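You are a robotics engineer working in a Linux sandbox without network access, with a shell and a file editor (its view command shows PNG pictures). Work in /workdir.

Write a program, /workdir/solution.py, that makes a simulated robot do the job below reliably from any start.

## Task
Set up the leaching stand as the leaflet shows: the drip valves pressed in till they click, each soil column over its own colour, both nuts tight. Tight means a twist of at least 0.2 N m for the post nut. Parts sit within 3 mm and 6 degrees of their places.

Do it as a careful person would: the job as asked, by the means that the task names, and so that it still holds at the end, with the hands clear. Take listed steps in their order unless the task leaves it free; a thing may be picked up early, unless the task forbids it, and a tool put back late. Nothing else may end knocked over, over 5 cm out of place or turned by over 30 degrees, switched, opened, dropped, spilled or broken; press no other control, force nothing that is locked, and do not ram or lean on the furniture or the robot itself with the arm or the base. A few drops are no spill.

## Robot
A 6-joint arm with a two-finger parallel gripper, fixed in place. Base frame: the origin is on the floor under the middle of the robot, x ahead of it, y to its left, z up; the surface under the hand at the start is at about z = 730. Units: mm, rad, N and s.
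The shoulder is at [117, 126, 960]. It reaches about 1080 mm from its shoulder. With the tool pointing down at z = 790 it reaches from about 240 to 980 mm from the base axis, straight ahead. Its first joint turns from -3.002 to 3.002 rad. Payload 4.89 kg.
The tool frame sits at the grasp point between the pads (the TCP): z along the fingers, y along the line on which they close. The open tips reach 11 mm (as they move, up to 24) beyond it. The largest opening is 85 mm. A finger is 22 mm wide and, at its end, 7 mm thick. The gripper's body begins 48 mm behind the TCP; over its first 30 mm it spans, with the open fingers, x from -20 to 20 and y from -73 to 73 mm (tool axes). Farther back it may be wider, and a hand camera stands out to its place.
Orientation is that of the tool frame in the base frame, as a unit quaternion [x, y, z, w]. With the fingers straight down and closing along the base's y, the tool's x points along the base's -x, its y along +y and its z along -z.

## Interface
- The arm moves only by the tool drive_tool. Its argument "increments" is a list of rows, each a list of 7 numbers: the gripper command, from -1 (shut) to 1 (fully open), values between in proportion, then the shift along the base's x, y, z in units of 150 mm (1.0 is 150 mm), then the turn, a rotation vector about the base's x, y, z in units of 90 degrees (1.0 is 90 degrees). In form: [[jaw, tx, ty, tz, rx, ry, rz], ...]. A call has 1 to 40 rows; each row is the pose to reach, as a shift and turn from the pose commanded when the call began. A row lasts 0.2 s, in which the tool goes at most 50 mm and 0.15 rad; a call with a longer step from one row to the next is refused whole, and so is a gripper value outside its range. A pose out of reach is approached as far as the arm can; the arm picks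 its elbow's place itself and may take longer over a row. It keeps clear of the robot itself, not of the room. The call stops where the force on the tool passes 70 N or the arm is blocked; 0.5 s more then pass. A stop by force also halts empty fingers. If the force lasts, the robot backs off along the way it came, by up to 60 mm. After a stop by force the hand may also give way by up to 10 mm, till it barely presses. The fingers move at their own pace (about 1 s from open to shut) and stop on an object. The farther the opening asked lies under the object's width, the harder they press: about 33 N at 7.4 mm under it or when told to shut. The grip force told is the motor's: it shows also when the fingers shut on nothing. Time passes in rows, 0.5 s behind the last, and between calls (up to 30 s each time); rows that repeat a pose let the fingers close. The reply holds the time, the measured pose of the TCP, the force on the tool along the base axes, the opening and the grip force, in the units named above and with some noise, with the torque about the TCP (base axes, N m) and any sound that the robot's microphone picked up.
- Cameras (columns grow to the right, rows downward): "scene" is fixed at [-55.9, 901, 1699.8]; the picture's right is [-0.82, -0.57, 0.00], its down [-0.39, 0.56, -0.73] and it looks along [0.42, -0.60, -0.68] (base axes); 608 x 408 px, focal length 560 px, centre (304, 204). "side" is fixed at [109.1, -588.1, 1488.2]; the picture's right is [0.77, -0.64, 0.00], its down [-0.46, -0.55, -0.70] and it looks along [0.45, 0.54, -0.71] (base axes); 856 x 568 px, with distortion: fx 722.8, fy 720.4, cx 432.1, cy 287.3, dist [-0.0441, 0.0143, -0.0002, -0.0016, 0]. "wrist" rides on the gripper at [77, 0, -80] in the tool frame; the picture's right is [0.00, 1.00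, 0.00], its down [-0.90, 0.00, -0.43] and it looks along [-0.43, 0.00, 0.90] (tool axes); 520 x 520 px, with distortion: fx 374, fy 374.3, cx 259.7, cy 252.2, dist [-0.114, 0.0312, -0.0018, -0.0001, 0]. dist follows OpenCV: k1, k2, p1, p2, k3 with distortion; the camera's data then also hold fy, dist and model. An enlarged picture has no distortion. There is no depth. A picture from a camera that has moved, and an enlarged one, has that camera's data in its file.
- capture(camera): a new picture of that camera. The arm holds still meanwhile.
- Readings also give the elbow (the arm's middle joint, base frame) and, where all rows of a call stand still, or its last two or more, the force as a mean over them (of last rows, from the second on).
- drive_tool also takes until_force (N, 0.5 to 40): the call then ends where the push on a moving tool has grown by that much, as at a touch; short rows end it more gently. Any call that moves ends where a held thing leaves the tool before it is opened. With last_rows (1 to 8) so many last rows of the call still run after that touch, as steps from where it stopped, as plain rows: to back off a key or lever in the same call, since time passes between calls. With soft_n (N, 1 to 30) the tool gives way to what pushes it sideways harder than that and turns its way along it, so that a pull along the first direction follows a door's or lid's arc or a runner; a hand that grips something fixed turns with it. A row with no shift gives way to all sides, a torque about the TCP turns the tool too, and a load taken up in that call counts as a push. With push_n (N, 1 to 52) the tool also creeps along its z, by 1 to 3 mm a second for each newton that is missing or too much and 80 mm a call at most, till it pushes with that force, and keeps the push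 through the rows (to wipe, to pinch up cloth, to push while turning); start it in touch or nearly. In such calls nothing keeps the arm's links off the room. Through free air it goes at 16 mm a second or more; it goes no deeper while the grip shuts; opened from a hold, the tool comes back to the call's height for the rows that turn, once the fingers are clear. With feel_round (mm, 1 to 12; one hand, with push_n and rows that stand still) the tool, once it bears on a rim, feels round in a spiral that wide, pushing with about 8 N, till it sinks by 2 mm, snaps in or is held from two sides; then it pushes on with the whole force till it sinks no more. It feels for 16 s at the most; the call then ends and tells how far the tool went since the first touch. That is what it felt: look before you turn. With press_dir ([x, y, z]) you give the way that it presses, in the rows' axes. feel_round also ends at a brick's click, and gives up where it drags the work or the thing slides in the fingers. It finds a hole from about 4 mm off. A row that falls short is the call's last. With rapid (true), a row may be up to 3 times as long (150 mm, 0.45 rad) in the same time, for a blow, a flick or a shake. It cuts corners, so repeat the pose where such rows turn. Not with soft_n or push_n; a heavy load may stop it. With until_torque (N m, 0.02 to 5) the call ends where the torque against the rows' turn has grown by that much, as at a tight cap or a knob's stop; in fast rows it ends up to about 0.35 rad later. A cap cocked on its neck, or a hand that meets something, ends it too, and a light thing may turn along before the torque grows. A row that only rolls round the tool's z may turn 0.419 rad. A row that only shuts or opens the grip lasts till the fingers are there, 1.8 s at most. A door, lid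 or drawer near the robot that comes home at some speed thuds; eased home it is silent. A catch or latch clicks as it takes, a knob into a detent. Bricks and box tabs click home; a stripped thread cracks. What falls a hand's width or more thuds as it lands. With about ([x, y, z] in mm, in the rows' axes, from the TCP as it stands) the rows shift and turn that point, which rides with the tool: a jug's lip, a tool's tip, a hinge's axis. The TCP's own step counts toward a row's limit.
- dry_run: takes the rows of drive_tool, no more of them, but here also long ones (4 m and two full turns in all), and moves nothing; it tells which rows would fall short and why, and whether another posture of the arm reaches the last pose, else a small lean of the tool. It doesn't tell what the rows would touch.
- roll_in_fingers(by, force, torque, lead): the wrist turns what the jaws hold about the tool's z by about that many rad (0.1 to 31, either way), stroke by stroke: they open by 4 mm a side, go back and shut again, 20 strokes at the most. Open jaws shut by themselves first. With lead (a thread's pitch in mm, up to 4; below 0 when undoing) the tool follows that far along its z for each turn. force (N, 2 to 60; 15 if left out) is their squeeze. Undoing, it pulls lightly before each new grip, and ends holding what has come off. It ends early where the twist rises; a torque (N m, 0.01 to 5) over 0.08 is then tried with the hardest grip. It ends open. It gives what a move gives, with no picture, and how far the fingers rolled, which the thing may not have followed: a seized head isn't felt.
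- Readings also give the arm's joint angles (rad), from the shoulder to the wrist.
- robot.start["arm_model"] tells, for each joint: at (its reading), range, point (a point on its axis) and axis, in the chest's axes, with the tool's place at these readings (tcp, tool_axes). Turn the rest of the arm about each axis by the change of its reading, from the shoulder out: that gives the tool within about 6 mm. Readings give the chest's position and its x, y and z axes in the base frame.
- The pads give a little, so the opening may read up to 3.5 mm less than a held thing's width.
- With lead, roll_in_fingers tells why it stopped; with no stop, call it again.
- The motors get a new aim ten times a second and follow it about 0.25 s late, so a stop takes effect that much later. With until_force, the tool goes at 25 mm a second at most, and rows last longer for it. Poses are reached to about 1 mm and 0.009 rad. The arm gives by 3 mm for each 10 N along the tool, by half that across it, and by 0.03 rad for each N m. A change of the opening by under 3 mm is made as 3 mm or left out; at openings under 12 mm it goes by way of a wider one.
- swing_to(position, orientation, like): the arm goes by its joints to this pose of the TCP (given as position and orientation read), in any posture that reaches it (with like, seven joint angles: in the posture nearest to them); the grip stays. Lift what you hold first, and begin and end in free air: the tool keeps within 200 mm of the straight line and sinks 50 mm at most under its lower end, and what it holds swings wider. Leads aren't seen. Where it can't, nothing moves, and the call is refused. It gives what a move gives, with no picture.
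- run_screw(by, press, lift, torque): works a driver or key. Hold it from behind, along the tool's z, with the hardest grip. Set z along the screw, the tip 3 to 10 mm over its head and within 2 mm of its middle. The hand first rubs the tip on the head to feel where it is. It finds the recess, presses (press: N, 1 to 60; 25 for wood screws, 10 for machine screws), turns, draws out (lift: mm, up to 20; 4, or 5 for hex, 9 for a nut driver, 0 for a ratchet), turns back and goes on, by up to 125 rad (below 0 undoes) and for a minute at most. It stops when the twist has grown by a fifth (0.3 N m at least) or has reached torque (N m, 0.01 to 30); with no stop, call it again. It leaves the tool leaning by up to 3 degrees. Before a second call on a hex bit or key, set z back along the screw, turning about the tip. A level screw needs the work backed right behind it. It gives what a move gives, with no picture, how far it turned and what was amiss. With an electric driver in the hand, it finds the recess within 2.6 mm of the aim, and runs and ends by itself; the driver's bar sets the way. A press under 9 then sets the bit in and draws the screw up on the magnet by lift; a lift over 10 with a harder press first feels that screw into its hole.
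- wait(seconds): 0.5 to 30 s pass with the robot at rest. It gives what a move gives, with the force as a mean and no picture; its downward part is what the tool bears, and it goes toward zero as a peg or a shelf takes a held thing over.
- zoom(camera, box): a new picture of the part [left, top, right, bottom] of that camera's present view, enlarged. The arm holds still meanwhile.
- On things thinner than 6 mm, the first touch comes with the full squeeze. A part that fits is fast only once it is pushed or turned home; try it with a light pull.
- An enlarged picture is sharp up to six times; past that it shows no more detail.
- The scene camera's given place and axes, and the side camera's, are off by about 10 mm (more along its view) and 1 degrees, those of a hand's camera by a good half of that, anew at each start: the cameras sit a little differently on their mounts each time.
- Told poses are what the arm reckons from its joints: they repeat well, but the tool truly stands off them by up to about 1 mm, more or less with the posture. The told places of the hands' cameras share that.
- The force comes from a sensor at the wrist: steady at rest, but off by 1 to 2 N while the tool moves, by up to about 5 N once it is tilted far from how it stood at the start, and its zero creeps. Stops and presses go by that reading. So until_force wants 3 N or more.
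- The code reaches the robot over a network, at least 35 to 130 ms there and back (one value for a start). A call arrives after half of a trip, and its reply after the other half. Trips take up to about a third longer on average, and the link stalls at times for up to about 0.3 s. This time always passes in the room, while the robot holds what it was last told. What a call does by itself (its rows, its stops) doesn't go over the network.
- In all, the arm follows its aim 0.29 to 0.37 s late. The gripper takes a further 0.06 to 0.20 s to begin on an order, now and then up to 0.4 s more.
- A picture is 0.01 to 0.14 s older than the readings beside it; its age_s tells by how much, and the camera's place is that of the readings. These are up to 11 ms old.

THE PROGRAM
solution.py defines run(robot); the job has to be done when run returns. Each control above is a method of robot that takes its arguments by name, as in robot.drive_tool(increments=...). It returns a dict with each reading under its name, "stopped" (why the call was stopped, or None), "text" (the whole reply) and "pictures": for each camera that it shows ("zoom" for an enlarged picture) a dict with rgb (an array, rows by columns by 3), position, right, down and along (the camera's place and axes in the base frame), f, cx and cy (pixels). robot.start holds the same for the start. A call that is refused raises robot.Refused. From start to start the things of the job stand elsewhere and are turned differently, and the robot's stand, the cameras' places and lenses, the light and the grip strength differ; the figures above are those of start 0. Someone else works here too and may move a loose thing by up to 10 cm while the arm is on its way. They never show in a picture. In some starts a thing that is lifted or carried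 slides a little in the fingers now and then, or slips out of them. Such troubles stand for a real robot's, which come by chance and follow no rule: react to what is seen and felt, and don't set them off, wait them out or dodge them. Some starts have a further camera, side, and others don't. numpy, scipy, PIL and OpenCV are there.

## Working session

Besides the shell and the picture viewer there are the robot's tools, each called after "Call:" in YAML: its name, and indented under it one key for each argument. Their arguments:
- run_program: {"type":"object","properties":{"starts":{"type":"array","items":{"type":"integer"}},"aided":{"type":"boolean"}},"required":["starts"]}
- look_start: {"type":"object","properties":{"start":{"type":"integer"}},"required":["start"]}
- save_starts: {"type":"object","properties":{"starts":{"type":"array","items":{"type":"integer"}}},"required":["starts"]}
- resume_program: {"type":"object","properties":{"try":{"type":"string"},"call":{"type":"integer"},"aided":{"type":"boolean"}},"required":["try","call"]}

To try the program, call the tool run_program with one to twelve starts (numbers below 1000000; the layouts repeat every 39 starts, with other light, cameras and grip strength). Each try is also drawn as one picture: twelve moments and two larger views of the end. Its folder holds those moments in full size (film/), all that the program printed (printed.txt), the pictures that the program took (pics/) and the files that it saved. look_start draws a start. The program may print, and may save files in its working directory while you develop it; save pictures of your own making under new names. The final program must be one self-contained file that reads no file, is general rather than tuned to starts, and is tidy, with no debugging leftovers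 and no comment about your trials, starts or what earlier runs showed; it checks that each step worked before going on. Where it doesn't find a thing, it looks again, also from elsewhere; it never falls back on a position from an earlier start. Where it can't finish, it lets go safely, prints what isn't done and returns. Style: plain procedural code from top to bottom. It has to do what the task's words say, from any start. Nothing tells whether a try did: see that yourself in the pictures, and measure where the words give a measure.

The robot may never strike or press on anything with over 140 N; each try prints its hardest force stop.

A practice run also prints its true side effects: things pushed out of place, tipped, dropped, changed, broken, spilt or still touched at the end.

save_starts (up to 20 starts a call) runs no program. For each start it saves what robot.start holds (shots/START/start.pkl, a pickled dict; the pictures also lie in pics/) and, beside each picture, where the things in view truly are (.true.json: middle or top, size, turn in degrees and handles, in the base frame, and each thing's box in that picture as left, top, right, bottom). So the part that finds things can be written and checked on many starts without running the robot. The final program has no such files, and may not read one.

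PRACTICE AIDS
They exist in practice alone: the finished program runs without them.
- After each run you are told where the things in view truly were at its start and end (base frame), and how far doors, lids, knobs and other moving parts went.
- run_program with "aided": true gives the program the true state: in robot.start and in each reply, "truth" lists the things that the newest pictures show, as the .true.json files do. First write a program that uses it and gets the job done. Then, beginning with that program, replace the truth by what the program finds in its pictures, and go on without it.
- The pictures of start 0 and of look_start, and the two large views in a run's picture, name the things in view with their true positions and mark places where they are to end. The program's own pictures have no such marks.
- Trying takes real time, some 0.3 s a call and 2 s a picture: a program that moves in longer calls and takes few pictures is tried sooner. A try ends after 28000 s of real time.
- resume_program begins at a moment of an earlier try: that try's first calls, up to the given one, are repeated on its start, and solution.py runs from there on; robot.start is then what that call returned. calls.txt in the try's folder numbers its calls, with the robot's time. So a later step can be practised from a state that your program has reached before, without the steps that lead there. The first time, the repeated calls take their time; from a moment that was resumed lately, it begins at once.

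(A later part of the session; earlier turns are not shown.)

Call:
run_program:
  starts: [41,42,45,46,47,49,51,62,63]
  aided: true

```text
start 41: the program ran to its end; ended at 2438 s after 1138 calls; force stops 0; side effects: none; picture: runs/030_start41/film.png
truly, at the start (base frame, mm): leaching stand middle [740.0, 82.0, 807.0], turned 178.0 degrees; collecting vial middle [628.0, 360.0, 765.0], turned 152.0 degrees; collecting vial middle [820.0, 336.0, 765.0], turned -180.0 degrees; collecting vial middle [873.0, 293.0, 765.0], turned 158.0 degrees; collecting vial middle [717.0, 244.0, 745.0], turned 0.0 degrees; valve bar middle [727.0, 420.0, 751.0], turned 3.0 degrees; guide bar middle [723.0, 490.0, 750.0], turned 3.0 degrees; red soil column middle [824.0, -328.0, 772.0], turned 138.0 degrees; reservoir cup middle [948.0, -103.0, 748.0], turned 93.0 degrees; yellow soil column middle [857.0, -88.0, 779.0], turned 170.0 degrees; reservoir cup middle [780.0, -171.0, 758.0], turned -90.0 degrees; green soil column middle [898.0, -328.0, 772.0], turned -49.0 degrees; reservoir cup middle [780.0, -229.0, 758.0], turned -90.0 degrees; blue soil column middle [669.0, -200.0, 779.0], turned 174.0 degrees; reservoir cup middle [769.0, -318.0, 758.0], turned 28.0 degrees; drip valve middle [658.0, -109.0, 748.0], turned -8.0 degrees
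truly, at the end (base frame, mm): leaching stand middle [739.0, 83.0, 807.0], turned 178.0 degrees; collecting vial middle [712.0, 84.0, 766.0], turned 89.0 degrees; collecting vial middle [767.0, 82.0, 766.0], turned 98.0 degrees; collecting vial middle [657.0, 86.0, 766.0], turned 126.0 degrees; collecting vial middle [822.0, 80.0, 766.0], turned -48.0 degrees; valve bar middle [739.0, 83.0, 808.0], turned -2.0 degrees; guide bar middle [739.0, 83.0, 869.0], turned -2.0 degrees; red soil column middle [822.0, 80.0, 873.0], turned 6.0 degrees; reservoir cup middle [658.0, 86.0, 925.0], turned -73.0 degrees; yellow soil column middle [767.0, 82.0, 873.0], turned 37.0 degrees; reservoir cup middle [767.0, 82.0, 925.0], turned 137.0 degrees; green soil column middle [712.0, 85.0, 873.0], turned -102.0 degrees; reservoir cup middle [822.0, 81.0, 925.0], turned 177.0 degrees; blue soil column middle [657.0, 87.0, 873.0], turned -139.0 degrees; reservoir cup middle [712.0, 85.0, 925.0], turned 76.0 degrees; drip valve middle [657.0, 86.0, 819.0], turned 81.0 degrees
The stand is set up.
calls 1138 sim 2438.0 real 3487 cpu 302 None

start 42: the program ran to its end; ended at 2292 s after 1380 calls; force stops 0; side effects: leach valve3 on the floor; picture: runs/030_start42/film.png
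truly, at the start (base frame, mm): leaching stand middle [643.0, 12.0, 807.0], turned 169.0 degrees; collecting vial middle [650.0, 219.0, 765.0], turned 11.0 degrees; collecting vial middle [458.0, 200.0, 744.0], turned 95.0 degrees; collecting vial middle [702.0, 221.0, 765.0], turned -70.0 degrees; collecting vial middle [576.0, 182.0, 765.0], turned 80.0 degrees; valve bar middle [644.0, 322.0, 751.0], turned 6.0 degrees; guide bar middle [637.0, 392.0, 750.0], turned 6.0 degrees; red soil column middle [739.0, -173.0, 772.0], turned -74.0 degrees; reservoir cup middle [777.0, -463.0, 747.0], turned 177.0 degrees; yellow soil column middle [790.0, -197.0, 779.0], turned -114.0 degrees; reservoir cup middle [657.0, -300.0, 758.0], turned -163.0 degrees; green soil column middle [604.0, -189.0, 779.0], turned 18.0 degrees; reservoir cup middle [589.0, -414.0, 758.0], turned -163.0 degrees; blue soil column middle [645.0, -381.0, 779.0], turned -165.0 degrees; reservoir cup middle [704.0, -400.0, 758.0], turned -49.0 degrees; drip valve middle [522.0, -303.0, 748.0], turned 6.0 degrees
truly, at the end (base frame, mm): leaching stand middle [644.0, 12.0, 807.0], turned 169.0 degrees; collecting vial middle [562.0, 27.0, 766.0], turned -21.0 degrees; collecting vial middle [725.0, -3.0, 766.0], turned 169.0 degrees; collecting vial middle [616.0, 17.0, 766.0], turned 158.0 degrees; collecting vial middle [671.0, 7.0, 766.0], turned -31.0 degrees; valve bar middle [644.0, 11.0, 808.0], turned -11.0 degrees; guide bar middle [637.0, 392.0, 750.0], turned 6.0 degrees; red soil column middle [739.0, -173.0, 772.0], turned -74.0 degrees; reservoir cup middle [777.0, -463.0, 747.0], turned 177.0 degrees; yellow soil column middle [790.0, -197.0, 779.0], turned -114.0 degrees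; reservoir cup middle [657.0, -300.0, 758.0], turned -163.0 degrees; green soil column middle [604.0, -189.0, 779.0], turned 18.0 degrees; reservoir cup middle [589.0, -414.0, 758.0], turned -163.0 degrees; blue soil column middle [645.0, -381.0, 779.0], turned -165.0 degrees; reservoir cup middle [704.0, -400.0, 758.0], turned -49.0 degrees; drip valve middle [725.0, -4.0, 819.0], turned 84.0 degrees
Stopped: dev patience. Not fitted: valve, guide bar, nut, nut, column, column, column, column, cup, cup, cup, cup.
calls 1380 sim 2292.2 real 3306 cpu 763 None

start 45: the program ran to its end; ended at 2966 s after 1306 calls; force stops 0; side effects: none; picture: runs/030_start45/film.png
truly, at the start (base frame, mm): leaching stand middle [578.0, 5.0, 807.0], turned 132.0 degrees; collecting vial middle [466.0, 256.0, 765.0], turned 118.0 degrees; collecting vial middle [606.0, 243.0, 765.0], turned -166.0 degrees; collecting vial middle [643.0, 295.0, 765.0], turned -134.0 degrees; collecting vial middle [537.0, 287.0, 765.0], turned -157.0 degrees; valve bar middle [611.0, 359.0, 751.0], turned -5.0 degrees; guide bar middle [616.0, 428.0, 750.0], turned -5.0 degrees; red soil column middle [460.0, -355.0, 779.0], turned 107.0 degrees; reservoir cup middle [451.0, -148.0, 748.0], turned 7.0 degrees; yellow soil column middle [594.0, -469.0, 742.0], turned 173.0 degrees; reservoir cup middle [419.0, -416.0, 749.0], turned -63.0 degrees; green soil column middle [637.0, -275.0, 779.0], turned -60.0 degrees; reservoir cup middle [789.0, -184.0, 748.0], turned 87.0 degrees; blue soil column middle [635.0, -190.0, 779.0], turned -176.0 degrees; reservoir cup middle [651.0, -431.0, 750.0], turned 16.0 degrees; drip valve middle [528.0, -291.0, 748.0], turned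 173.0 degrees
truly, at the end (base frame, mm): leaching stand middle [578.0, 6.0, 807.0], turned 132.0 degrees; collecting vial middle [597.0, -15.0, 766.0], turned -5.0 degrees; collecting vial middle [560.0, 26.0, 766.0], turned 90.0 degrees; collecting vial middle [633.0, -56.0, 766.0], turned -23.0 degrees; collecting vial middle [523.0, 68.0, 766.0], turned 134.0 degrees; valve bar middle [578.0, 6.0, 808.0], turned 132.0 degrees; guide bar middle [578.0, 6.0, 869.0], turned 132.0 degrees; red soil column middle [634.0, -56.0, 873.0], turned 148.0 degrees; reservoir cup middle [523.0, 68.0, 925.0], turned 180.0 degrees; yellow soil column middle [596.0, -14.0, 873.0], turned -84.0 degrees; reservoir cup middle [560.0, 26.0, 925.0], turned -2.0 degrees; green soil column middle [560.0, 26.0, 873.0], turned 172.0 degrees; reservoir cup middle [597.0, -14.0, 925.0], turned 107.0 degrees; blue soil column middle [523.0, 68.0, 873.0], turned 85.0 degrees; reservoir cup middle [634.0, -56.0, 925.0], turned 58.0 degrees; drip valve middle [633.0, -56.0, 819.0], turned 43.0 degrees
The stand is set up.
calls 1306 sim 2966.2 real 4103 cpu 513 None

start 46: the program ran to its end; ended at 3659 s after 1646 calls; force stops 0; side effects: none; picture: runs/030_start46/film.png
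truly, at the start (base frame, mm): leaching stand middle [518.0, 148.0, 807.0], turned 149.0 degrees; collecting vial middle [736.0, 380.0, 745.0], turned -90.0 degrees; collecting vial middle [466.0, 414.0, 765.0], turned -112.0 degrees; collecting vial middle [398.0, 386.0, 765.0], turned -148.0 degrees; collecting vial middle [593.0, 357.0, 765.0], turned -92.0 degrees; valve bar middle [551.0, 497.0, 751.0], turned -5.0 degrees; guide bar middle [556.0, 567.0, 750.0], turned -5.0 degrees; red soil column middle [443.0, -143.0, 779.0], turned -146.0 degrees; reservoir cup middle [590.0, -94.0, 758.0], turned -40.0 degrees; yellow soil column middle [703.0, -244.0, 772.0], turned 104.0 degrees; reservoir cup middle [573.0, -164.0, 758.0], turned 26.0 degrees; green soil column middle [685.0, -92.0, 779.0], turned -79.0 degrees; reservoir cup middle [512.0, 2.0, 747.0], turned -6.0 degrees; blue soil column middle [411.0, -96.0, 779.0], turned 100.0 degrees; reservoir cup middle [580.0, -237.0, 758.0], turned -90.0 degrees; drip valve middle [657.0, -5.0, 740.0], turned 125.0 degrees
truly, at the end (base frame, mm): leaching stand middle [506.0, 156.0, 807.0], turned 148.0 degrees; collecting vial middle [436.0, 200.0, 766.0], turned 93.0 degrees; collecting vial middle [483.0, 171.0, 766.0], turned -86.0 degrees; collecting vial middle [576.0, 111.0, 766.0], turned 160.0 degrees; collecting vial middle [529.0, 141.0, 766.0], turned 126.0 degrees; valve bar middle [506.0, 156.0, 808.0], turned -32.0 degrees; guide bar middle [507.0, 156.0, 870.0], turned -32.0 degrees; red soil column middle [576.0, 111.0, 873.0], turned -49.0 degrees; reservoir cup middle [483.0, 171.0, 925.0], turned -2.0 degrees; yellow soil column middle [529.0, 141.0, 873.0], turned -38.0 degrees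; reservoir cup middle [529.0, 141.0, 925.0], turned 124.0 degrees; green soil column middle [483.0, 170.0, 873.0], turned 143.0 degrees; reservoir cup middle [437.0, 200.0, 925.0], turned -6.0 degrees; blue soil column middle [436.0, 200.0, 873.0], turned 64.0 degrees; reservoir cup middle [576.0, 111.0, 925.0], turned 128.0 degrees; drip valve middle [436.0, 200.0, 819.0], turned -67.0 degrees
The stand is set up.
calls 1646 sim 3658.7 real 5101 cpu 690 None

start 47: the program ran to its end; ended at 2775 s after 1278 calls; force stops 0; side effects: none; picture: runs/030_start47/film.png
truly, at the start (base frame, mm): leaching stand middle [662.0, -3.0, 807.0], turned -134.0 degrees; collecting vial middle [588.0, 285.0, 765.0], turned 125.0 degrees; collecting vial middle [775.0, 138.0, 745.0], turned -9.0 degrees; collecting vial middle [880.0, 270.0, 744.0], turned 92.0 degrees; collecting vial middle [544.0, 217.0, 765.0], turned 156.0 degrees; valve bar middle [776.0, 317.0, 749.0], turned -2.0 degrees; guide bar middle [696.0, 395.0, 750.0], turned -2.0 degrees; red soil column middle [854.0, -357.0, 772.0], turned 81.0 degrees; reservoir cup middle [615.0, -415.0, 758.0], turned -171.0 degrees; yellow soil column middle [765.0, -213.0, 779.0], turned -159.0 degrees; reservoir cup middle [730.0, -271.0, 758.0], turned -90.0 degrees; green soil column middle [723.0, -189.0, 779.0], turned -177.0 degrees; reservoir cup middle [672.0, -303.0, 758.0], turned 68.0 degrees; blue soil column middle [908.0, -298.0, 742.0], turned 87.0 degrees; reservoir cup middle [730.0, -387.0, 758.0], turned -90.0 degrees; drip valve middle [631.0, -202.0, 748.0], turned -91.0 degrees
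truly, at the end (base frame, mm): leaching stand middle [661.0, -2.0, 807.0], turned -134.0 degrees; collecting vial middle [642.0, -22.0, 766.0], turned 132.0 degrees; collecting vial middle [719.0, 57.0, 766.0], turned 9.0 degrees; collecting vial middle [603.0, -61.0, 766.0], turned 33.0 degrees; collecting vial middle [681.0, 17.0, 766.0], turned 157.0 degrees; valve bar middle [661.0, -3.0, 808.0], turned 46.0 degrees; guide bar middle [661.0, -2.0, 869.0], turned 46.0 degrees; red soil column middle [718.0, 57.0, 873.0], turned -93.0 degrees; reservoir cup middle [680.0, 17.0, 925.0], turned 16.0 degrees; yellow soil column middle [680.0, 17.0, 873.0], turned 27.0 degrees; reservoir cup middle [642.0, -22.0, 925.0], turned 96.0 degrees; green soil column middle [641.0, -22.0, 873.0], turned -170.0 degrees; reservoir cup middle [603.0, -62.0, 925.0], turned -6.0 degrees; blue soil column middle [604.0, -62.0, 873.0], turned 41.0 degrees; reservoir cup middle [719.0, 57.0, 925.0], turned 96.0 degrees; drip valve middle [680.0, 17.0, 819.0], turned -172.0 degrees
The stand is set up.
calls 1278 sim 2775.0 real 3941 cpu 472 None

start 49: the program ran to its end; ended at 2430 s after 1171 calls; force stops 0; side effects: none; picture: runs/030_start49/film.png
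truly, at the start (base frame, mm): leaching stand middle [566.0, 19.0, 807.0], turned -40.0 degrees; collecting vial middle [417.0, 219.0, 765.0], turned 15.0 degrees; collecting vial middle [589.0, 252.0, 765.0], turned 50.0 degrees; collecting vial middle [444.0, 269.0, 765.0], turned 22.0 degrees; collecting vial middle [646.0, 206.0, 765.0], turned -96.0 degrees; valve bar middle [547.0, 321.0, 751.0], turned -9.0 degrees; guide bar middle [558.0, 390.0, 750.0], turned -9.0 degrees; red soil column middle [607.0, -383.0, 779.0], turned -116.0 degrees; reservoir cup middle [612.0, -173.0, 758.0], turned -146.0 degrees; yellow soil column middle [473.0, -360.0, 779.0], turned 93.0 degrees; reservoir cup middle [429.0, -248.0, 758.0], turned 10.0 degrees; green soil column middle [631.0, -240.0, 779.0], turned 169.0 degrees; reservoir cup middle [579.0, -318.0, 758.0], turned -89.0 degrees; blue soil column middle [693.0, -308.0, 779.0], turned -45.0 degrees; reservoir cup middle [554.0, -386.0, 758.0], turned 59.0 degrees; drip valve middle [494.0, -406.0, 748.0], turned 7.0 degrees
truly, at the end (base frame, mm): leaching stand middle [566.0, 19.0, 807.0], turned -40.0 degrees; collecting vial middle [545.0, 36.0, 766.0], turned 114.0 degrees; collecting vial middle [503.0, 72.0, 766.0], turned 31.0 degrees; collecting vial middle [587.0, 2.0, 766.0], turned 132.0 degrees; collecting vial middle [629.0, -33.0, 766.0], turned 9.0 degrees; valve bar middle [566.0, 19.0, 808.0], turned -40.0 degrees; guide bar middle [566.0, 19.0, 870.0], turned -40.0 degrees; red soil column middle [503.0, 72.0, 873.0], turned -156.0 degrees; reservoir cup middle [588.0, 1.0, 925.0], turned -6.0 degrees; yellow soil column middle [545.0, 37.0, 873.0], turned -127.0 degrees; reservoir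 cup middle [630.0, -34.0, 925.0], turned -160.0 degrees; green soil column middle [588.0, 1.0, 873.0], turned -51.0 degrees; reservoir cup middle [503.0, 72.0, 925.0], turned 51.0 degrees; blue soil column middle [629.0, -34.0, 873.0], turned 145.0 degrees; reservoir cup middle [545.0, 37.0, 925.0], turned -156.0 degrees; drip valve middle [629.0, -34.0, 819.0], turned 65.0 degrees
The stand is set up.
calls 1171 sim 2429.4 real 3370 cpu 289 None

start 51: the program ran to its end; ended at 2564 s after 1219 calls; force stops 0; side effects: none; picture: runs/030_start51/film.png
truly, at the start (base frame, mm): leaching stand middle [648.0, 111.0, 807.0], turned 85.0 degrees; collecting vial middle [579.0, 335.0, 765.0], turned 166.0 degrees; collecting vial middle [718.0, 356.0, 765.0], turned -15.0 degrees; collecting vial middle [565.0, 392.0, 765.0], turned -144.0 degrees; collecting vial middle [658.0, 361.0, 765.0], turned -143.0 degrees; valve bar middle [677.0, 453.0, 751.0], turned 0.0 degrees; guide bar middle [677.0, 523.0, 750.0], turned 0.0 degrees; red soil column middle [604.0, -75.0, 772.0], turned -158.0 degrees; reservoir cup middle [716.0, -99.0, 758.0], turned -138.0 degrees; yellow soil column middle [656.0, -375.0, 742.0], turned -13.0 degrees; reservoir cup middle [792.0, -353.0, 748.0], turned -174.0 degrees; green soil column middle [572.0, -149.0, 779.0], turned 97.0 degrees; reservoir cup middle [601.0, -310.0, 758.0], turned 161.0 degrees; blue soil column middle [782.0, -176.0, 779.0], turned -99.0 degrees; reservoir cup middle [743.0, -241.0, 758.0], turned -169.0 degrees; drip valve middle [890.0, -96.0, 740.0], turned 5.0 degrees
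truly, at the end (base frame, mm): leaching stand middle [648.0, 111.0, 807.0], turned 85.0 degrees; collecting vial middle [650.0, 139.0, 766.0], turned -58.0 degrees; collecting vial middle [655.0, 194.0, 766.0], turned -129.0 degrees; collecting vial middle [646.0, 84.0, 766.0], turned -168.0 degrees; collecting vial middle [642.0, 29.0, 766.0], turned 146.0 degrees; valve bar middle [648.0, 111.0, 808.0], turned 86.0 degrees; guide bar middle [648.0, 111.0, 870.0], turned 86.0 degrees; red soil column middle [641.0, 28.0, 873.0], turned -153.0 degrees; reservoir cup middle [650.0, 139.0, 925.0], turned 77.0 degrees; yellow soil column middle [646.0, 83.0, 873.0], turned -25.0 degrees; reservoir cup middle [655.0, 194.0, 925.0], turned -163.0 degrees; green soil column middle [650.0, 138.0, 873.0], turned 133.0 degrees; reservoir cup middle [646.0, 83.0, 925.0], turned -163.0 degrees; blue soil column middle [654.0, 193.0, 873.0], turned 116.0 degrees; reservoir cup middle [641.0, 28.0, 925.0], turned -134.0 degrees; drip valve middle [654.0, 193.0, 819.0], turned 175.0 degrees
The stand is set up.
calls 1219 sim 2563.7 real 3641 cpu 373 None

start 62: the program ran to its end; ended at 2632 s after 1242 calls; force stops 0; side effects: none; picture: runs/030_start62/film.png
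truly, at the start (base frame, mm): leaching stand middle [596.0, 147.0, 807.0], turned 13.0 degrees; collecting vial middle [617.0, 335.0, 765.0], turned -29.0 degrees; collecting vial middle [675.0, 356.0, 765.0], turned -76.0 degrees; collecting vial middle [457.0, 297.0, 744.0], turned -12.0 degrees; collecting vial middle [756.0, 279.0, 758.0], turned 104.0 degrees; valve bar middle [602.0, 458.0, 751.0], turned -4.0 degrees; guide bar middle [607.0, 528.0, 750.0], turned -4.0 degrees; red soil column middle [727.0, -190.0, 779.0], turned 97.0 degrees; reservoir cup middle [585.0, -115.0, 758.0], turned -127.0 degrees; yellow soil column middle [745.0, -85.0, 779.0], turned -119.0 degrees; reservoir cup middle [501.0, -300.0, 758.0], turned 88.0 degrees; green soil column middle [612.0, -174.0, 779.0], turned 131.0 degrees; reservoir cup middle [727.0, -356.0, 748.0], turned -1.0 degrees; blue soil column middle [731.0, -133.0, 779.0], turned 41.0 degrees; reservoir cup middle [497.0, -227.0, 758.0], turned 29.0 degrees; drip valve middle [454.0, -108.0, 748.0], turned -11.0 degrees
truly, at the end (base frame, mm): leaching stand middle [596.0, 147.0, 807.0], turned 13.0 degrees; collecting vial middle [677.0, 166.0, 766.0], turned -177.0 degrees; collecting vial middle [570.0, 142.0, 766.0], turned 138.0 degrees; collecting vial middle [516.0, 128.0, 766.0], turned 78.0 degrees; collecting vial middle [623.0, 154.0, 766.0], turned -42.0 degrees; valve bar middle [597.0, 147.0, 808.0], turned -167.0 degrees; guide bar middle [597.0, 147.0, 870.0], turned -167.0 degrees; red soil column middle [516.0, 128.0, 873.0], turned 129.0 degrees; reservoir cup middle [624.0, 154.0, 925.0], turned -93.0 degrees; yellow soil column middle [570.0, 141.0, 873.0], turned 93.0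 degrees; reservoir cup middle [516.0, 128.0, 925.0], turned -58.0 degrees; green soil column middle [624.0, 154.0, 873.0], turned 165.0 degrees; reservoir cup middle [678.0, 166.0, 925.0], turned -98.0 degrees; blue soil column middle [677.0, 166.0, 873.0], turned 65.0 degrees; reservoir cup middle [571.0, 141.0, 925.0], turned 42.0 degrees; drip valve middle [570.0, 141.0, 819.0], turned -11.0 degrees
The stand is set up.
calls 1242 sim 2632.4 real 3679 cpu 382 None

start 63: the program ran to its end; ended at 2819 s after 1238 calls; force stops 0; side effects: none; picture: runs/030_start63/film.png
truly, at the start (base frame, mm): leaching stand middle [517.0, 42.0, 807.0], turned -51.0 degrees; collecting vial middle [495.0, 244.0, 765.0], turned 49.0 degrees; collecting vial middle [567.0, 302.0, 765.0], turned 156.0 degrees; collecting vial middle [392.0, 202.0, 745.0], turned -9.0 degrees; collecting vial middle [624.0, 297.0, 765.0], turned 100.0 degrees; valve bar middle [561.0, 376.0, 751.0], turned -1.0 degrees; guide bar middle [563.0, 446.0, 750.0], turned -1.0 degrees; red soil column middle [644.0, -299.0, 779.0], turned 10.0 degrees; reservoir cup middle [475.0, -380.0, 750.0], turned 100.0 degrees; yellow soil column middle [607.0, -145.0, 779.0], turned -166.0 degrees; reservoir cup middle [558.0, -212.0, 758.0], turned 135.0 degrees; green soil column middle [668.0, -412.0, 742.0], turned 7.0 degrees; reservoir cup middle [586.0, -269.0, 758.0], turned -88.0 degrees; blue soil column middle [439.0, -252.0, 779.0], turned -105.0 degrees; reservoir cup middle [588.0, -327.0, 758.0], turned -88.0 degrees; drip valve middle [682.0, -229.0, 748.0], turned 139.0 degrees
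truly, at the end (base frame, mm): leaching stand middle [516.0, 42.0, 807.0], turned -51.0 degrees; collecting vial middle [534.0, 21.0, 766.0], turned 127.0 degrees; collecting vial middle [568.0, -22.0, 766.0], turned -96.0 degrees; collecting vial middle [465.0, 106.0, 766.0], turned -98.0 degrees; collecting vial middle [499.0, 64.0, 766.0], turned 159.0 degrees; valve bar middle [516.0, 42.0, 808.0], turned -51.0 degrees; guide bar middle [515.0, 42.0, 870.0], turned -51.0 degrees; red soil column middle [464.0, 106.0, 873.0], turned -91.0 degrees; reservoir cup middle [568.0, -22.0, 925.0], turned 179.0 degrees; yellow soil column middle [499.0, 63.0, 873.0], turned -87.0 degrees; reservoir cup middle [534.0, 20.0, 925.0], turned 23.0 degrees; green soil column middle [533.0, 21.0, 873.0], turned -135.0 degrees; reservoir cup middle [499.0, 63.0, 925.0], turned -9.0 degrees; blue soil column middle [568.0, -22.0, 873.0], turned -27.0 degrees; reservoir cup middle [464.0, 106.0, 925.0], turned -70.0 degrees; drip valve middle [567.0, -22.0, 819.0], turned -14.0 degrees
The stand is set up.
calls 1238 sim 2818.9 real 3877 cpu 461 None
```

```bash
cd /workdir; wc -l src/*.py; cat dev/tr.sh; grep -nE "push|False|FAILED|EMPTY|survey|LOST|thud|fit_one" runs/030_start42/trace.txt | cut -c1-220 | head -60; cat runs/030_start42/printed.txt | tail
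```

```text
  100 src/a_shapes.py
  113 src/b_kit.py
  207 src/c_fit.py
  306 src/d_search.py
  137 src/e_reach.py
  195 src/f_plan.py
  125 src/g_move.py
  181 src/h_look.py
  394 src/i_job.py
 1758 total
#!/bin/bash
# tr.sh run_start from to [grep -v pattern]: compact trace
awk -v a=$2 -v b=$3 '$1>=a && $1<=b' /workdir/runs/$1/trace.txt | grep -v -E "w [0-9.]+ stops so far: [0-9]+, the hardest at [0-9]+ N$" | sed -E "s/stops so far: [0-9]+, the hardest at [0-9]+ N//" | grep -v -E "${4:-XXXX}" | sed -E 's/^ *([0-9]+) +[0-9]+/\1/; s/confirm +<[^>]*(T->|>) \[[0-9]+\]/confirm/; s/(pick|make_room|shift_aside) +<([a-z ]+)\[[^>]*(T->|>)/\1 \2/; s/ +/ /g; s/\[ /[/g; s/ \]/]/g; s/-?0\.([] ])/0\1/g; s/([[ -])0\./\1./g; s/ T->/>/'
2:  30    44  survey 
27: 126   180  fit_one  vial
39: 162   248  fit_one  vial
50: 200   316  fit_one  vial
62: 235   376  fit_one  vial
76: 287   474  fit_one  valve bar
97: 345   574  fit_one  valve
120: 415   696  fit_one  valve
142: 481   812  fit_one  valve
154: 507   906  fit_one  valve
178: 568  1018  fit_one  valve
190: 597  1122  fit_one  valve
204: 627  1191    insert -> False
217: 659  1260    insert -> False
230: 680  1296       . [569.8  47.3 839.2] F [1.  0.4 5. ] w 34.1 heard: thud, thud
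231: 681  1297       . [569.8  47.4 905.6] F [0.9 0.7 4.3] w 34.3 heard: thud
234: 690  1317      press_valve -> False
235: 698  1328      seat valve 82.5 EMPTY
238: 717  1363      seat valve 82.5 EMPTY
243: 730  1381  fit_one  valve
244: 736  1392    seat valve 82.5 EMPTY
245: 736  1392    survey 
247: 856  1524  fit_one  valve
248: 862  1563    seat valve 82.5 EMPTY
249: 862  1563    survey 
251: 946  1656  fit_one  valve
252: 952  1695    seat valve 82.5 EMPTY
253: 952  1695    survey 
255:1072  1828  fit_one  valve
256:1078  1867    seat valve 82.5 EMPTY
257:1078  1867    survey 
259:1162  1959  fit_one  valve
260:1168  1998    seat valve 82.5 EMPTY
261:1168  1998    survey 
263:1288  2130  fit_one  valve
264:1294  2168    seat valve 82.5 EMPTY
265:1294  2168    survey 
Stopped: dev patience. Not fitted: valve, guide bar, nut, nut, column, column, column, column, cup, cup, cup, cup.
calls 1380 sim 2292.2 real 3306 cpu 763 None
```

```bash
cd /workdir; cat src/i_job.py
```

```text
# ---------------------------------------------------------------- handling parts

def empty_places(rig, kind):
    return [x for x in STEPS[kind] if (kind, x) not in rig["filled"]]


def seats_for(rig, part):
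    """The poses in which the part may be let go on the stand."""
    kind = part["kind"]
    return [seat_of(rig["stand"], kind, x, SEATS[kind][2]) for x in empty_places(rig, kind)
            if kind != "column" or COLOURS[STATIONS.index(x)] == part.get("colour")]


def holding(rig):
    return rig["held"] is not None and abs(rig["width"] - rig["held"]["width"] + 1) < 3.5


def withdraw(rig):
    """Lifts the empty hand straight up, clear of all things, and opens it."""
    rig["held"] = None
    air = air_under(rig["p"][None], rig["R"][None], loaded_hand(rig), skyline(rig), ROOMY)[0]
    move(rig, rig["p"] + max(10 - air, 1) * Z, step=15)
    rig["opening"] = 85


def let_go(rig, opening):
    set_grip(rig, opening)
    withdraw(rig)


def between_pads(rig, part):
    """The part in the tool's axes, as the shutting pads centre and square it."""
    axes = rig["R"].T @ part["R"]
    if abs(axes[1, 2]) > 0.9:
        along, across = np.sign(axes[1, 2]) * Y, X
    else:
        along, across = unit(axes[:, 2] * (1, 0, 1)), Y if axes[1, 1] > 0 else -Y
    centre = to_local(rig, middle(part)) * (1, 0, 1)
    return dict(part, p=centre - along * height_of(part["kind"]) / 2,
                R=np.column_stack([np.cross(across, along), across, along]))


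def still_there(rig, part):
    """Whether a look from where the hand is bears out the part's pose, as far as the part isn't hidden."""
    view, others = look(rig, middle(part), 60 if is_round(part) else 150), neighbours(around(rig), part, 70)
    if in_sight(part, view, others) < 0.4:
        return True
    seen = fit(part, [view], others, (3, 1.5), (3, 3, 0.05, 0.002, 0.002, 0.1))
    across = np.cross(middle(seen) - middle(part), unit(middle(part) - view["eye"]))
    return seen["support"] > 0.22 and length(across) < 2.5


def lift(rig, height):
    """Lifts the held part, unless it sticks; tells whether it came free."""
    start = rig["p"]
    move(rig, start + height * Z, step=5, until_force=10)
    free = rig["p"][2] > start[2] + height - 4 or not holding(rig)
    if not free:
        lower(rig, start, 20)
    return free


def pick(rig, part, grasp):
    """Takes up a part and tells whether the hand holds it; if not, looks what has become of it."""
    p, R = grasp["p"], grasp["R"]
    rig["opening"] = grasp["opening"]
    if travel(rig, p, R):
        top = to_world(part, skin(part["kind"]))[:, 2].max()
        above = np.r_[p[:2], min(max(top + 38, p[2] + 15), rig["p"][2])]
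        if settle(rig, above, R) and still_there(rig, part) and lower(rig, p, 6) < 3:
            rig["held"] = dict(between_pads(rig, part), width=grasp["width"], taken_at=(part["p"], part["R"]), failed=[])
            set_grip(rig, 0)
            if holding(rig) and lift(rig, 25):
                forget(rig, part)
                return True
    part["failed"] = [*part.get("failed", ()), (p, R)]
    let_go(rig, grasp["opening"])
    search_near(rig, part["p"])
    return False


def credit(seen, expected):
    """How far a fit of the held part is to be believed: one that has it jump needs much more support."""
    shift, turn = length(middle(seen) - middle(expected)), length(seen["R"][:, 2] - expected["R"][:, 2])
    return (seen["support"] - 0.004 * shift - 0.6 * turn) * (1 if shift < 3.5 and turn < 0.08 else 0.8)


def fit_load(rig, view):
    """The held part as one picture shows it. That can't tell the distance of a small part, which is therefore taken
    to have slid along the fingers, if at all."""
    part, things = carried(rig), around(rig)
    fits = [fit(moved(part, z * rig["R"][:, 2], turn * rig["R"][:, 1], rig["p"]), [view], things, (4, 2.5, 1.5, 1),
                (3, 2, 4, 0.003, 0.001 + abs(turn), 0.003), rig["R"])
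            for z, turn in product((0, -4, 4, 8, 12), (0, -0.04, 0.04, -0.14, 0.14))]
    seen = max(fits, key=lambda thing: credit(thing, part))
    if seen["support"] < 0.25 or in_sight(part, view, things) < 0.5 * in_sight(part, view, []):
        return part
    sight = unit(rig["p"] - view["eye"])
    across, shift = np.cross(rig["R"][:, 1], sight), to_world(seen, to_local(part, rig["p"])) - rig["p"]
    slide = (shift @ across - np.clip(shift @ across, -0.8, 0.8)) / (rig["R"][:, 2] @ across) * rig["R"][:, 2]
    return dict(seen, p=seen["p"] + is_round(part) * ((slide - shift) @ sight) * sight)


def look_at_load(rig):
    """Measures how the held part sits in the fingers. Gives the view, trued up sideways by that part."""
    part = carried(rig)
    view = look(rig, (middle(part) + part["p"]) / 2, 65 if is_round(part) else 150)
    part = fit_load(rig, view)
    view["eye"] = view["eye"] - to_local(rig, middle(part))[1] * rig["R"][:, 1]
    rig["held"] = between_pads(rig, part)
    return dict(view, veils=view["veils"] + [carried(rig)])


def suited(rig, release, shift=0):
    """The release, with the tool pose that it takes as the held part now sits."""
    goal = dict(release["goal"], p=release["goal"]["p"] + shift)
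    R = spin(np.cross(release["R"] @ rig["held"]["R"][:, 2], goal["R"][:, 2])) @ release["R"]
    return dict(release, goal=goal, p=goal["p"] - R @ rig["held"]["p"], R=R)


def bring(rig, goals):
    """Carries the held part to above the best of the goals, and gives the release."""
    maps = relief(around(rig))
    for _ in range(3):
        release = best_release(to_local(rig["held"], 0 * Z), rig["held"]["R"].T, rig["held"]["width"], goals, maps)
        if release["cost"] == np.inf or not travel(rig, release["p"], release["R"]) or not holding(rig):
            return None
        move(rig, rig["p"], rest=1)
        look_at_load(rig)
        if length(suited(rig, release)["p"] - release["p"]) < 4:
            break
    return suited(rig, release)


def put_down(rig):
    """Sets the held part down on free ground, or else where it was taken from."""
    former = dict(thing_at(rig["held"]["kind"], *rig["held"]["taken_at"]), cost=30)
    goals = resting_places(former["kind"], seats_for(rig, rig["held"]), mats_of(rig), relief(around(rig)))
    release = bring(rig, goals + [former])
    if release:
        settle(rig, release["p"] + 15 * Z, release["R"])
    elif holding(rig):
        travel(rig, rig["p"] + middle(former) - middle(carried(rig)), rig["R"])
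    if holding(rig):
        lower(rig, np.r_[rig["p"][:2], release["p"][2] - 8 if release else TABLE], 4)
        rig["loose"].append(carried(rig))
        let_go(rig, rig["held"]["width"] + 12)
    else:
        withdraw(rig)
        search_near(rig, rig["p"])


def seat_shift(rig, view):
    """How far one view shows the stand, with all on it, to be off its reckoned place; None if it isn't there."""
    things, axes = [rig["stand"], *seated(rig)], axes_along(carried(rig)["p"] - view["eye"])[:, :2]
    scans = [entry for thing in things for entry in scan(thing, [view], neighbours(things, thing, 300), 3)]
    shift = axes @ solve_step(scans, [edges["direction"] @ axes for _, edges in scans], 3, np.ones(2), np.zeros(2))
    agreed = sum(match(edges, edges["direction"] @ shift, 0.4)[1] @ edges["weight"] for _, edges in scans)
    shown = sum(edges["weight"].sum() for _, edges in scans)
    return np.zeros(3) if shown < 60 else shift if agreed > 0.36 * shown else None


def feel_down(rig, p, beyond):
    """Lowers the held part to a place, feeling for the hole where it meets a rim; tells how far short it stays."""
    short = lower(rig, p - beyond * Z, 5) - beyond
    if short > 2.5 and holding(rig):
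        move(rig, rig["p"], rest=2, push_n=8, feel_round=4, press_dir=[0, 0, -1])
        short = lower(rig, np.r_[rig["p"][:2], p[2] - beyond], 6) - beyond
    return short


def jiggle(rig, size):
    """Swings the held bar to and fro round its lower hole, and levels it."""
    bar = carried(rig)
    pivot = min(to_world(bar, np.outer(POSTS, X)), key=lambda hole: hole[2])
    poses = [moved(rig, size * np.sin(5 * phase) * bar["R"][:, 0], size * np.sin(phase) / 55 * Z, pivot)
             for phase in np.linspace(0, 2 * np.pi, 22)]
    follow(rig, np.array([pose["p"] for pose in poses]), np.array([pose["R"] for pose in poses]))
    look_at_load(rig)
    level = moved(rig, 0, np.cross(carried(rig)["R"][:, 2], Z), middle(carried(rig)))
    move(rig, level["p"], level["R"], rest=1)


def thread_bar(rig):
    """Eases a bar onto the thick parts of both posts, step by step. An end that catches tips the bar in the fingers."""
    gate, depth, size = TABLE + GATES[rig["held"]["kind"]], 3.5, 1.3
    while depth < 11 and size < 3.3 and holding(rig):
        short = lower(rig, rig["p"] + (gate - depth - carried(rig)["p"][2]) * Z, 5)
        look_at_load(rig)
        if short < 2 and tilt_of(carried(rig)["R"]) < 0.9 * DEG:
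            depth += 3.5
        else:
            move(rig, rig["p"] - np.clip(short - 1, 0, 1) * Z)
            jiggle(rig, size)
            size += 0.2
    return depth > 11


def insert(rig, release):
    """Aims the held part at its seat by one picture of both, and lowers it. Tells whether it is felt and seen to be in."""
    kind = rig["held"]["kind"]
    hover = (SEATS[kind][1] - SEATS[kind][2] + 7) * Z
    if not settle(rig, release["p"] + hover, release["R"]):
        return False
    view = look_at_load(rig)
    shift = seat_shift(rig, view) if kind in GRIPS else 0
    if shift is None:
        return False
    release = suited(rig, release, shift)
    if not settle(rig, release["p"] + hover, release["R"]):
        return False
    if kind in GRIPS:
        short = feel_down(rig, release["p"], 3)
    elif thread_bar(rig):
        short = feel_down(rig, np.r_[rig["p"][:2], suited(rig, release)["p"][2]], 5.5)
    else:
        return False
    if not -4.3 < short < 2.5 or not holding(rig):
        return False
    look_at_load(rig)
    return length(carried(rig)["p"] - release["goal"]["p"]) < 8 and tilt_of(carried(rig)["R"]) < 14 * DEG


def push(rig, part, stroke):
    rig["opening"] = stroke["opening"]
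    p, R = stroke["p"], stroke["R"]
    if travel(rig, p, R) and settle(rig, p + 40 * Z, R) and lower(rig, p, 5) < 4:
        move(rig, rig["p"] + stroke["shift"] + 4 * unit(stroke["shift"]), step=1.5, until_force=3.5)
        move(rig, rig["p"] - 3 * unit(stroke["shift"]))
    withdraw(rig)
    part["failed"] = [*part.get("failed", ()), (p, R)]
    search_near(rig, part["p"])


def shift_aside(rig, part):
    """Moves a part to free ground, where it lies handier; tells whether there was a way to try it."""
    maps = relief(around(rig, part))
    plan = plan_move(part, resting_places(part["kind"], seats_for(rig, part), mats_of(rig), maps), maps)
    if plan["cost"] < np.inf and pick(rig, part, plan["grasp"]):
        put_down(rig)
    return plan["cost"] < np.inf


def make_room(rig, part):
    """For a part that can't go straight to its seat: moves it, pushes it out, or moves away what hinders either."""
    if shift_aside(rig, part):
        return
    fixed = [rig["stand"], *rig["fixtures"], *seated(rig)]
    ideal = next(grasps(part, relief(fixed)), None) or plan_push(part, fixed)
    stroke = plan_push(part, around(rig, part))
    if ideal["cost"] < np.inf and ("shift" not in ideal or stroke["cost"] > ideal["cost"] + 2.5):
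        needed = np.vstack([to_world(ideal, hand_points(ideal["opening"], 10)[:, :3]),
                            to_world(part, skin(part["kind"])) + ideal.get("shift", 0)])
        for other in sorted(neighbours(rig["loose"], part, 110), key=lambda other: distance_to(other, needed).min())[:3]:
            other = confirm(rig, other, close_views(rig, other, 80)) if is_round(other) else None
            if other and shift_aside(rig, other):
                return
    if stroke["cost"] < np.inf:
        push(rig, part, stroke)


def hand_over(rig, kind, x, height):
    """Takes the hand to above a seat; gives the best upright tool pose at the given height over it."""
    release = best_release(height * Z, DOWN, grip_width(kind), [seat_of(rig["stand"], kind, x)], relief(around(rig)))
    arrived = release["cost"] < np.inf and travel(rig, release["p"], release["R"])
    return release["p"] if arrived and settle(rig, release["p"] + 22 * Z, release["R"]) else None


def press_valve(rig, x):
    """Presses a valve down with the shut fingertips till it clicks; tells whether it is home."""
    rig["opening"] = 0
    p = hand_over(rig, "valve", x, height_of("valve") + tip_reach(0))
    if p is None:
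        return False
    unloaded = rig["force"]
    clicked = "heard" in move(rig, p - 2 * Z, step=2, until_force=6)["text"]
    for _ in range(35):
        load = rig["force"] - unloaded
        if load[2] > (12 if clicked else 54) or not -2.5 < rig["p"][2] - p[2] < 13:
            break
        clicked |= "heard" in move(rig, rig["p"] + np.r_[GIVE * load[:2], -1.1], rest=2)["text"]
    return abs(rig["p"][2] - p[2]) < (2.5 if clicked else 1.5)


def tighten_nut(rig, x, restart):
    """Runs a nut down its post till the twist is reached, and tells whether it was. One that bound on its way is
    first backed off."""
    rig["opening"] = grip_width("nut") + 14
    p = hand_over(rig, "nut", x, tip_reach(grip_width("nut")) + 4)
    if p is None or lower(rig, p + 4.5 * Z, 6) > 3:
        return False
    if restart:
        note(rig, rig["robot"].roll_in_fingers(by=-9, force=30))
    for _ in range(5):
        reply = note(rig, rig["robot"].roll_in_fingers(by=31, force=15, torque=0.35, lead=1))
        if reply["stopped"] or rig["p"][2] < p[2] - 3:
            break
    return "torque" in (reply["stopped"] or "")


def finish_seat(rig, kind, x):
    """Presses or tightens a part that was left on its seat, and looks whether it sits there. If so, it is booked as
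    fitted; if not, it counts as loose again."""
    fast = False
    for _ in range(3):
        fast = press_valve(rig, x) if kind == "valve" else tighten_nut(rig, x, fast) if kind == "nut" else True
        withdraw(rig)
        part = look_at_seat(rig, kind, x)
        if not part or length((part["p"] - seat_of(rig["stand"], kind, x)["p"])[:2]) > 2.5:
            relocate_stand(rig)
            part = look_at_seat(rig, kind, x)
        if not part:
            return search_near(rig, seat_of(rig["stand"], kind, x)["p"])
        off = middle(part) - middle(seat_of(rig["stand"], kind, x))
        if length(off[:2]) > 3 or tilt_of(part["R"]) > 6 * DEG or off[2] > 2 and kind not in ("valve", "nut"):
            return rig["loose"].append(part)
        if fast and off[2] < 2:
            return rig["filled"].append((kind, x))
    raise RuntimeError(f"a {kind} won't go home")


# ---------------------------------------------------------------- the job

def plan_for(rig, part):
    return plan_move(part, seats_for(rig, part), relief(around(rig, part)))


def deliver(rig):
    """Puts the held part into one of the empty places. Failing that it is set down, or searched for if it fell."""
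    for attempt in range(4):
        release = bring(rig, seats_for(rig, rig["held"])) if holding(rig) else None
        if not release:
            break
        if insert(rig, release) or holding(rig) and not lift(rig, SEATS[rig["held"]["kind"]][1]):
            let_go(rig, release["opening"])
            finish_seat(rig, release["goal"]["kind"], release["goal"]["station"])
            return
        if holding(rig) and attempt % 2 == 0:
            relocate_stand(rig)
    if holding(rig):
        put_down(rig)
    else:
        withdraw(rig)
        search_near(rig, rig["p"])


def fit_one(rig, kind):
    """One attempt to bring a part of the kind to one of the empty places."""
    parts = [part for part in rig["loose"] if part["kind"] == kind]
    if not parts:
        taken = [x for x in empty_places(rig, kind) if look_at_seat(rig, kind, x)]
        return finish_seat(rig, kind, taken[0]) if taken else survey(rig)
    guess = min(parts, key=lambda part: plan_for(rig, part)["cost"])
    part = confirm(rig, guess, close_views(rig, guess, 80 if is_round(guess) else 160))
    if not part:
        return search_near(rig, guess["p"])
    plan = plan_for(rig, part)
    if plan["cost"] == np.inf:
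        make_room(rig, part)
    elif pick(rig, part, plan["grasp"]):
        deliver(rig)


def assemble(rig):
    measure_stand(rig)
    survey(rig)
    if len(rig["fixtures"]) < 3:
        survey(rig)
    if len(rig["fixtures"]) < 3:
        raise RuntimeError("the leaflet or a mat wasn't found")
    for kind, places in STEPS.items():
        rig["due"] = [(kind, x) for x in places]
        relocate_stand(rig)
        for _ in range(10 + 5 * len(places)):
            if empty_places(rig, kind) and rig["surveys"] < 8:
                fit_one(rig, kind)
        if empty_places(rig, kind):
            raise RuntimeError(f"a {kind} couldn't be found or fitted")


def run(robot):
    rig = {"robot": robot, "opening": 85, "error": np.zeros(6), "white": np.array([5.1, 0, 0]), "stand": None,
           "fixtures": [], "loose": [], "due": [], "filled": [], "held": None, "surveys": 0}
    note(rig, robot.start)
    try:
        assemble(rig)
        print("The stand is set up.")
    except (RuntimeError, robot.Refused) as trouble:
        undone = [kind for kind in STEPS for _ in empty_places(rig, kind)]
        print(f"Stopped: {trouble}. Not fitted: {', '.join(undone)}.")
        if holding(rig):
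            put_down(rig)
    withdraw(rig)
    travel(rig, np.array([400.0, 0.0, 1080.0]), DOWN)
```

```bash
cd /workdir; dev/tr.sh 030_start42 481 740 | cut -c1-200 | head -120
```

```text
481 seat valve -27.5 [.7 -.1 -.1] tilt 1.3 s0.65 T-
481 fit_one valve
487 confirm <valve [511.9 -223.4 747.4] ax[100 -6 -1] m0.72 s0.72>
487 make_room valve 
487 shift_aside valve 
487 pick valve {c0.6 p[515.1 -223.6 764.5] tilt0 o38}
494 pick -> True
494 put_down 
498 load d [0 0 .1] rot -.0 s0.67 T-
503 . [619.3 226.7 764.9] F [1. .3 .2] w 19.1 stop
505 . [619.3 226.7 764.9] F [.6 .3 .3] w 19.1 stop
505 lower short 7.5 [619. 226.6 757.4]
507 shift_aside -> True
507 fit_one valve
514 confirm <valve [618.6 229.1 746.8] ax[35 -94 0] m0.75 s0.75>
514 pick valve {c1.7 p[623.4 216.3 766.2] tilt29 o38}
522 pick -> True
526 load d [-.4 0 -.9] rot .4 s0.68 T-
526 insert {c1.8 p[623. 33.9 837.9] tilt59 o34}
531 load d [.2 0 .2] rot .0 s0.69 T-
533 . [623.3 34.5 844.3] F [.5 .9 5.4] w 19.1 stop
535 . [623.4 34.5 843.6] F [.4 -.1 6.] w 19.1 stop
537 . [623.5 34.6 843.4] F [.4 .7 5.8] w 19.1 stop
537 lower short 8.8 [623.3 34.6 834.6]
538 . [623.6 35.2 837.7] F [.3 .3 10.2] w 19.1 the tool went since the first touch: [.2, .5, -5.9] | stopped in row 3: it sank and bears again, or is held from two sides; the commanded pose is now the
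539 . [623.6 35.2 837.7] F [.9 1.2 4.4] w 19.1 stop
541 . [623.6 35.2 837.7] F [.8 .8 4.5] w 19.1 stop
541 lower short 3.1 [623.6 35.2 834.6]
542 load d [0 0 0] rot .0 s0.70 T-
542 insert -> True
544 finish_seat valve 27.5
544 press_valve 27.5
549 . [616.1 16.8 869.1] F [1. .1 .8] w .0 stop
560 . [615.8 16.8 863.5] F [.4 -.7 14.8] w .0 heard: snap
560 before (array([616.1, 16.7, 867.1]), array([-1.2, -.2, 20.6])) None
560 press_valve -> True
568 seat valve 27.5 [.3 .6 -.1] tilt .1 s0.66 T-
568 fit_one valve
576 confirm <valve [734.5 -293. 747.5] ax[0 100 1] m0.72 s0.72>
576 make_room valve 
576 shift_aside valve 
576 pick valve {c4.6 p[729.5 -293.1 762.4] tilt0 o60}
586 pick -> True
586 put_down 
590 load d [-1.4 0 1.6] rot .0 s0.71 T-
593 . [619.9 233.4 762.9] F [.1 .2 -.1] w 41.6 stop
595 . [619.8 233.4 762.9] F [.3 0 -.4] w 41.6 stop
595 lower short 5.9 [619.7 233.5 757.]
597 shift_aside -> True
597 fit_one valve
604 confirm <valve [619.7 233.8 747.7] ax[91 -42 0] m0.79 s0.79>
604 pick valve {c1.7 p[632.1 228. 767.1] tilt29 o38}
613 pick -> True
617 load d [.1 0 0] rot .4 s0.69 T-
617 insert {c1.9 p[569.7 46.2 837.3] tilt59 o34}
619 load d [-.2 0 -.2] rot .0 s0.70 T-
621 . [570.4 46.6 846.2] F [.3 .2 4.4] w 20.0 stop
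623 . [570.4 46.6 846.2] F [.7 -.1 4.4] w 20.0 stop
623 lower short 12.0 [570.1 46.2 834.2]
624 . [569.1 46.7 842.1] F [.4 .6 11.3] w 19.6 the tool went since the first touch: [-1.2, -.1, -4.1] | stopped in row 3: it sank and bears again, or is held from two sides; the commanded pose is now 
625 . [569.2 46.9 841.8] F [1.1 .4 6.1] w 19.6 stop
627 . [569.1 46.9 841.6] F [.6 0 6.1] w 19.6 stop
627 lower short 7.4 [569.1 46.7 834.2]
627 insert -> False
628 relocate_stand 
641 fit stand d [0 .1 0] rot [0 0 0] s0.57
646 load d [.3 0 .4] rot -.0 s0.67 T-
646 insert {c1.8 p[569.8 46.6 837.3] tilt59 o34}
651 load d [-.3 0 -.3] rot -.0 s0.68 T-
653 . [569.6 46. 842.8] F [.6 .4 5.7] w 19.6 stop
655 . [569.6 46.2 842.7] F [1.3 0 5.5] w 19.6 stop
655 lower short 8.3 [569.5 46.1 834.4]
656 . [566.5 45.8 839.9] F [1.4 0 11.4] w 19.1 the tool went since the first touch: [-3.4, -.7, -2.2]
657 . [566.5 45.6 840.2] F [4.8 .7 5.6] w 19.1 stop
659 . [566.4 45.7 840.2] F [4.4 .7 5.2] w 19.1 stop
659 lower short 5.8 [566.5 45.8 834.4]
659 insert -> False
664 load d [-.9 0 1.4] rot -3.6 s0.67 T-
664 insert {c1.8 p[570.2 47.7 837.6] tilt63 o34}
667 load d [.1 0 .1] rot -.0 s0.69 T-
672 . [569.7 47. 842.9] F [1.4 .5 4.8] w 19.1 stop
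674 . [569.8 47.3 842.9] F [.9 0 4.9] w 19.1 stop
674 lower short 8.3 [570 47.7 834.6]
675 . [569.8 47.2 839.2] F [.5 -.2 11.4] w 19.1 the tool went since the first touch: [-.1, .0, -3.5] | stopped in row 3: it sank and bears again, or is held from two sides; the commanded pose is now t
676 . [569.8 47.3 839.2] F [.9 .4 7.] w 19.1 stop
678 . [569.8 47.4 839.1] F [1.3 -.2 7.] w 19.1 stop
678 lower short 4.5 [569.8 47.2 834.6]
679 load d [0 0 0] rot .0 s0.66 T-
679 insert -> True
680 . [569.8 47.3 839.2] F [1. .4 5.] w 34.1 heard: thud, thud
681 . [569.8 47.4 905.6] F [.9 .7 4.3] w 34.3 heard: thud
681 finish_seat valve 82.5
681 press_valve 82.5
690 press_valve -> False
698 seat valve 82.5 EMPTY
698 relocate_stand 
711 fit stand d [.5 0 0] rot [0 0 .1] s0.59
717 seat valve 82.5 EMPTY
717 search_near [562.9 27.6 797.9]
730 fit rail mat d [0 3.4 0] rot [0 0 0] s0.78
730 new <guide bar [637.5 396.1 749.3] ax[0 -1 100] m0.71 s0.71 T[-.5 -4.1 .7]>
730 missing {'valve': 1} cpu 4
730 fit_one valve
736 seat valve 82.5 EMPTY
736 survey 
```

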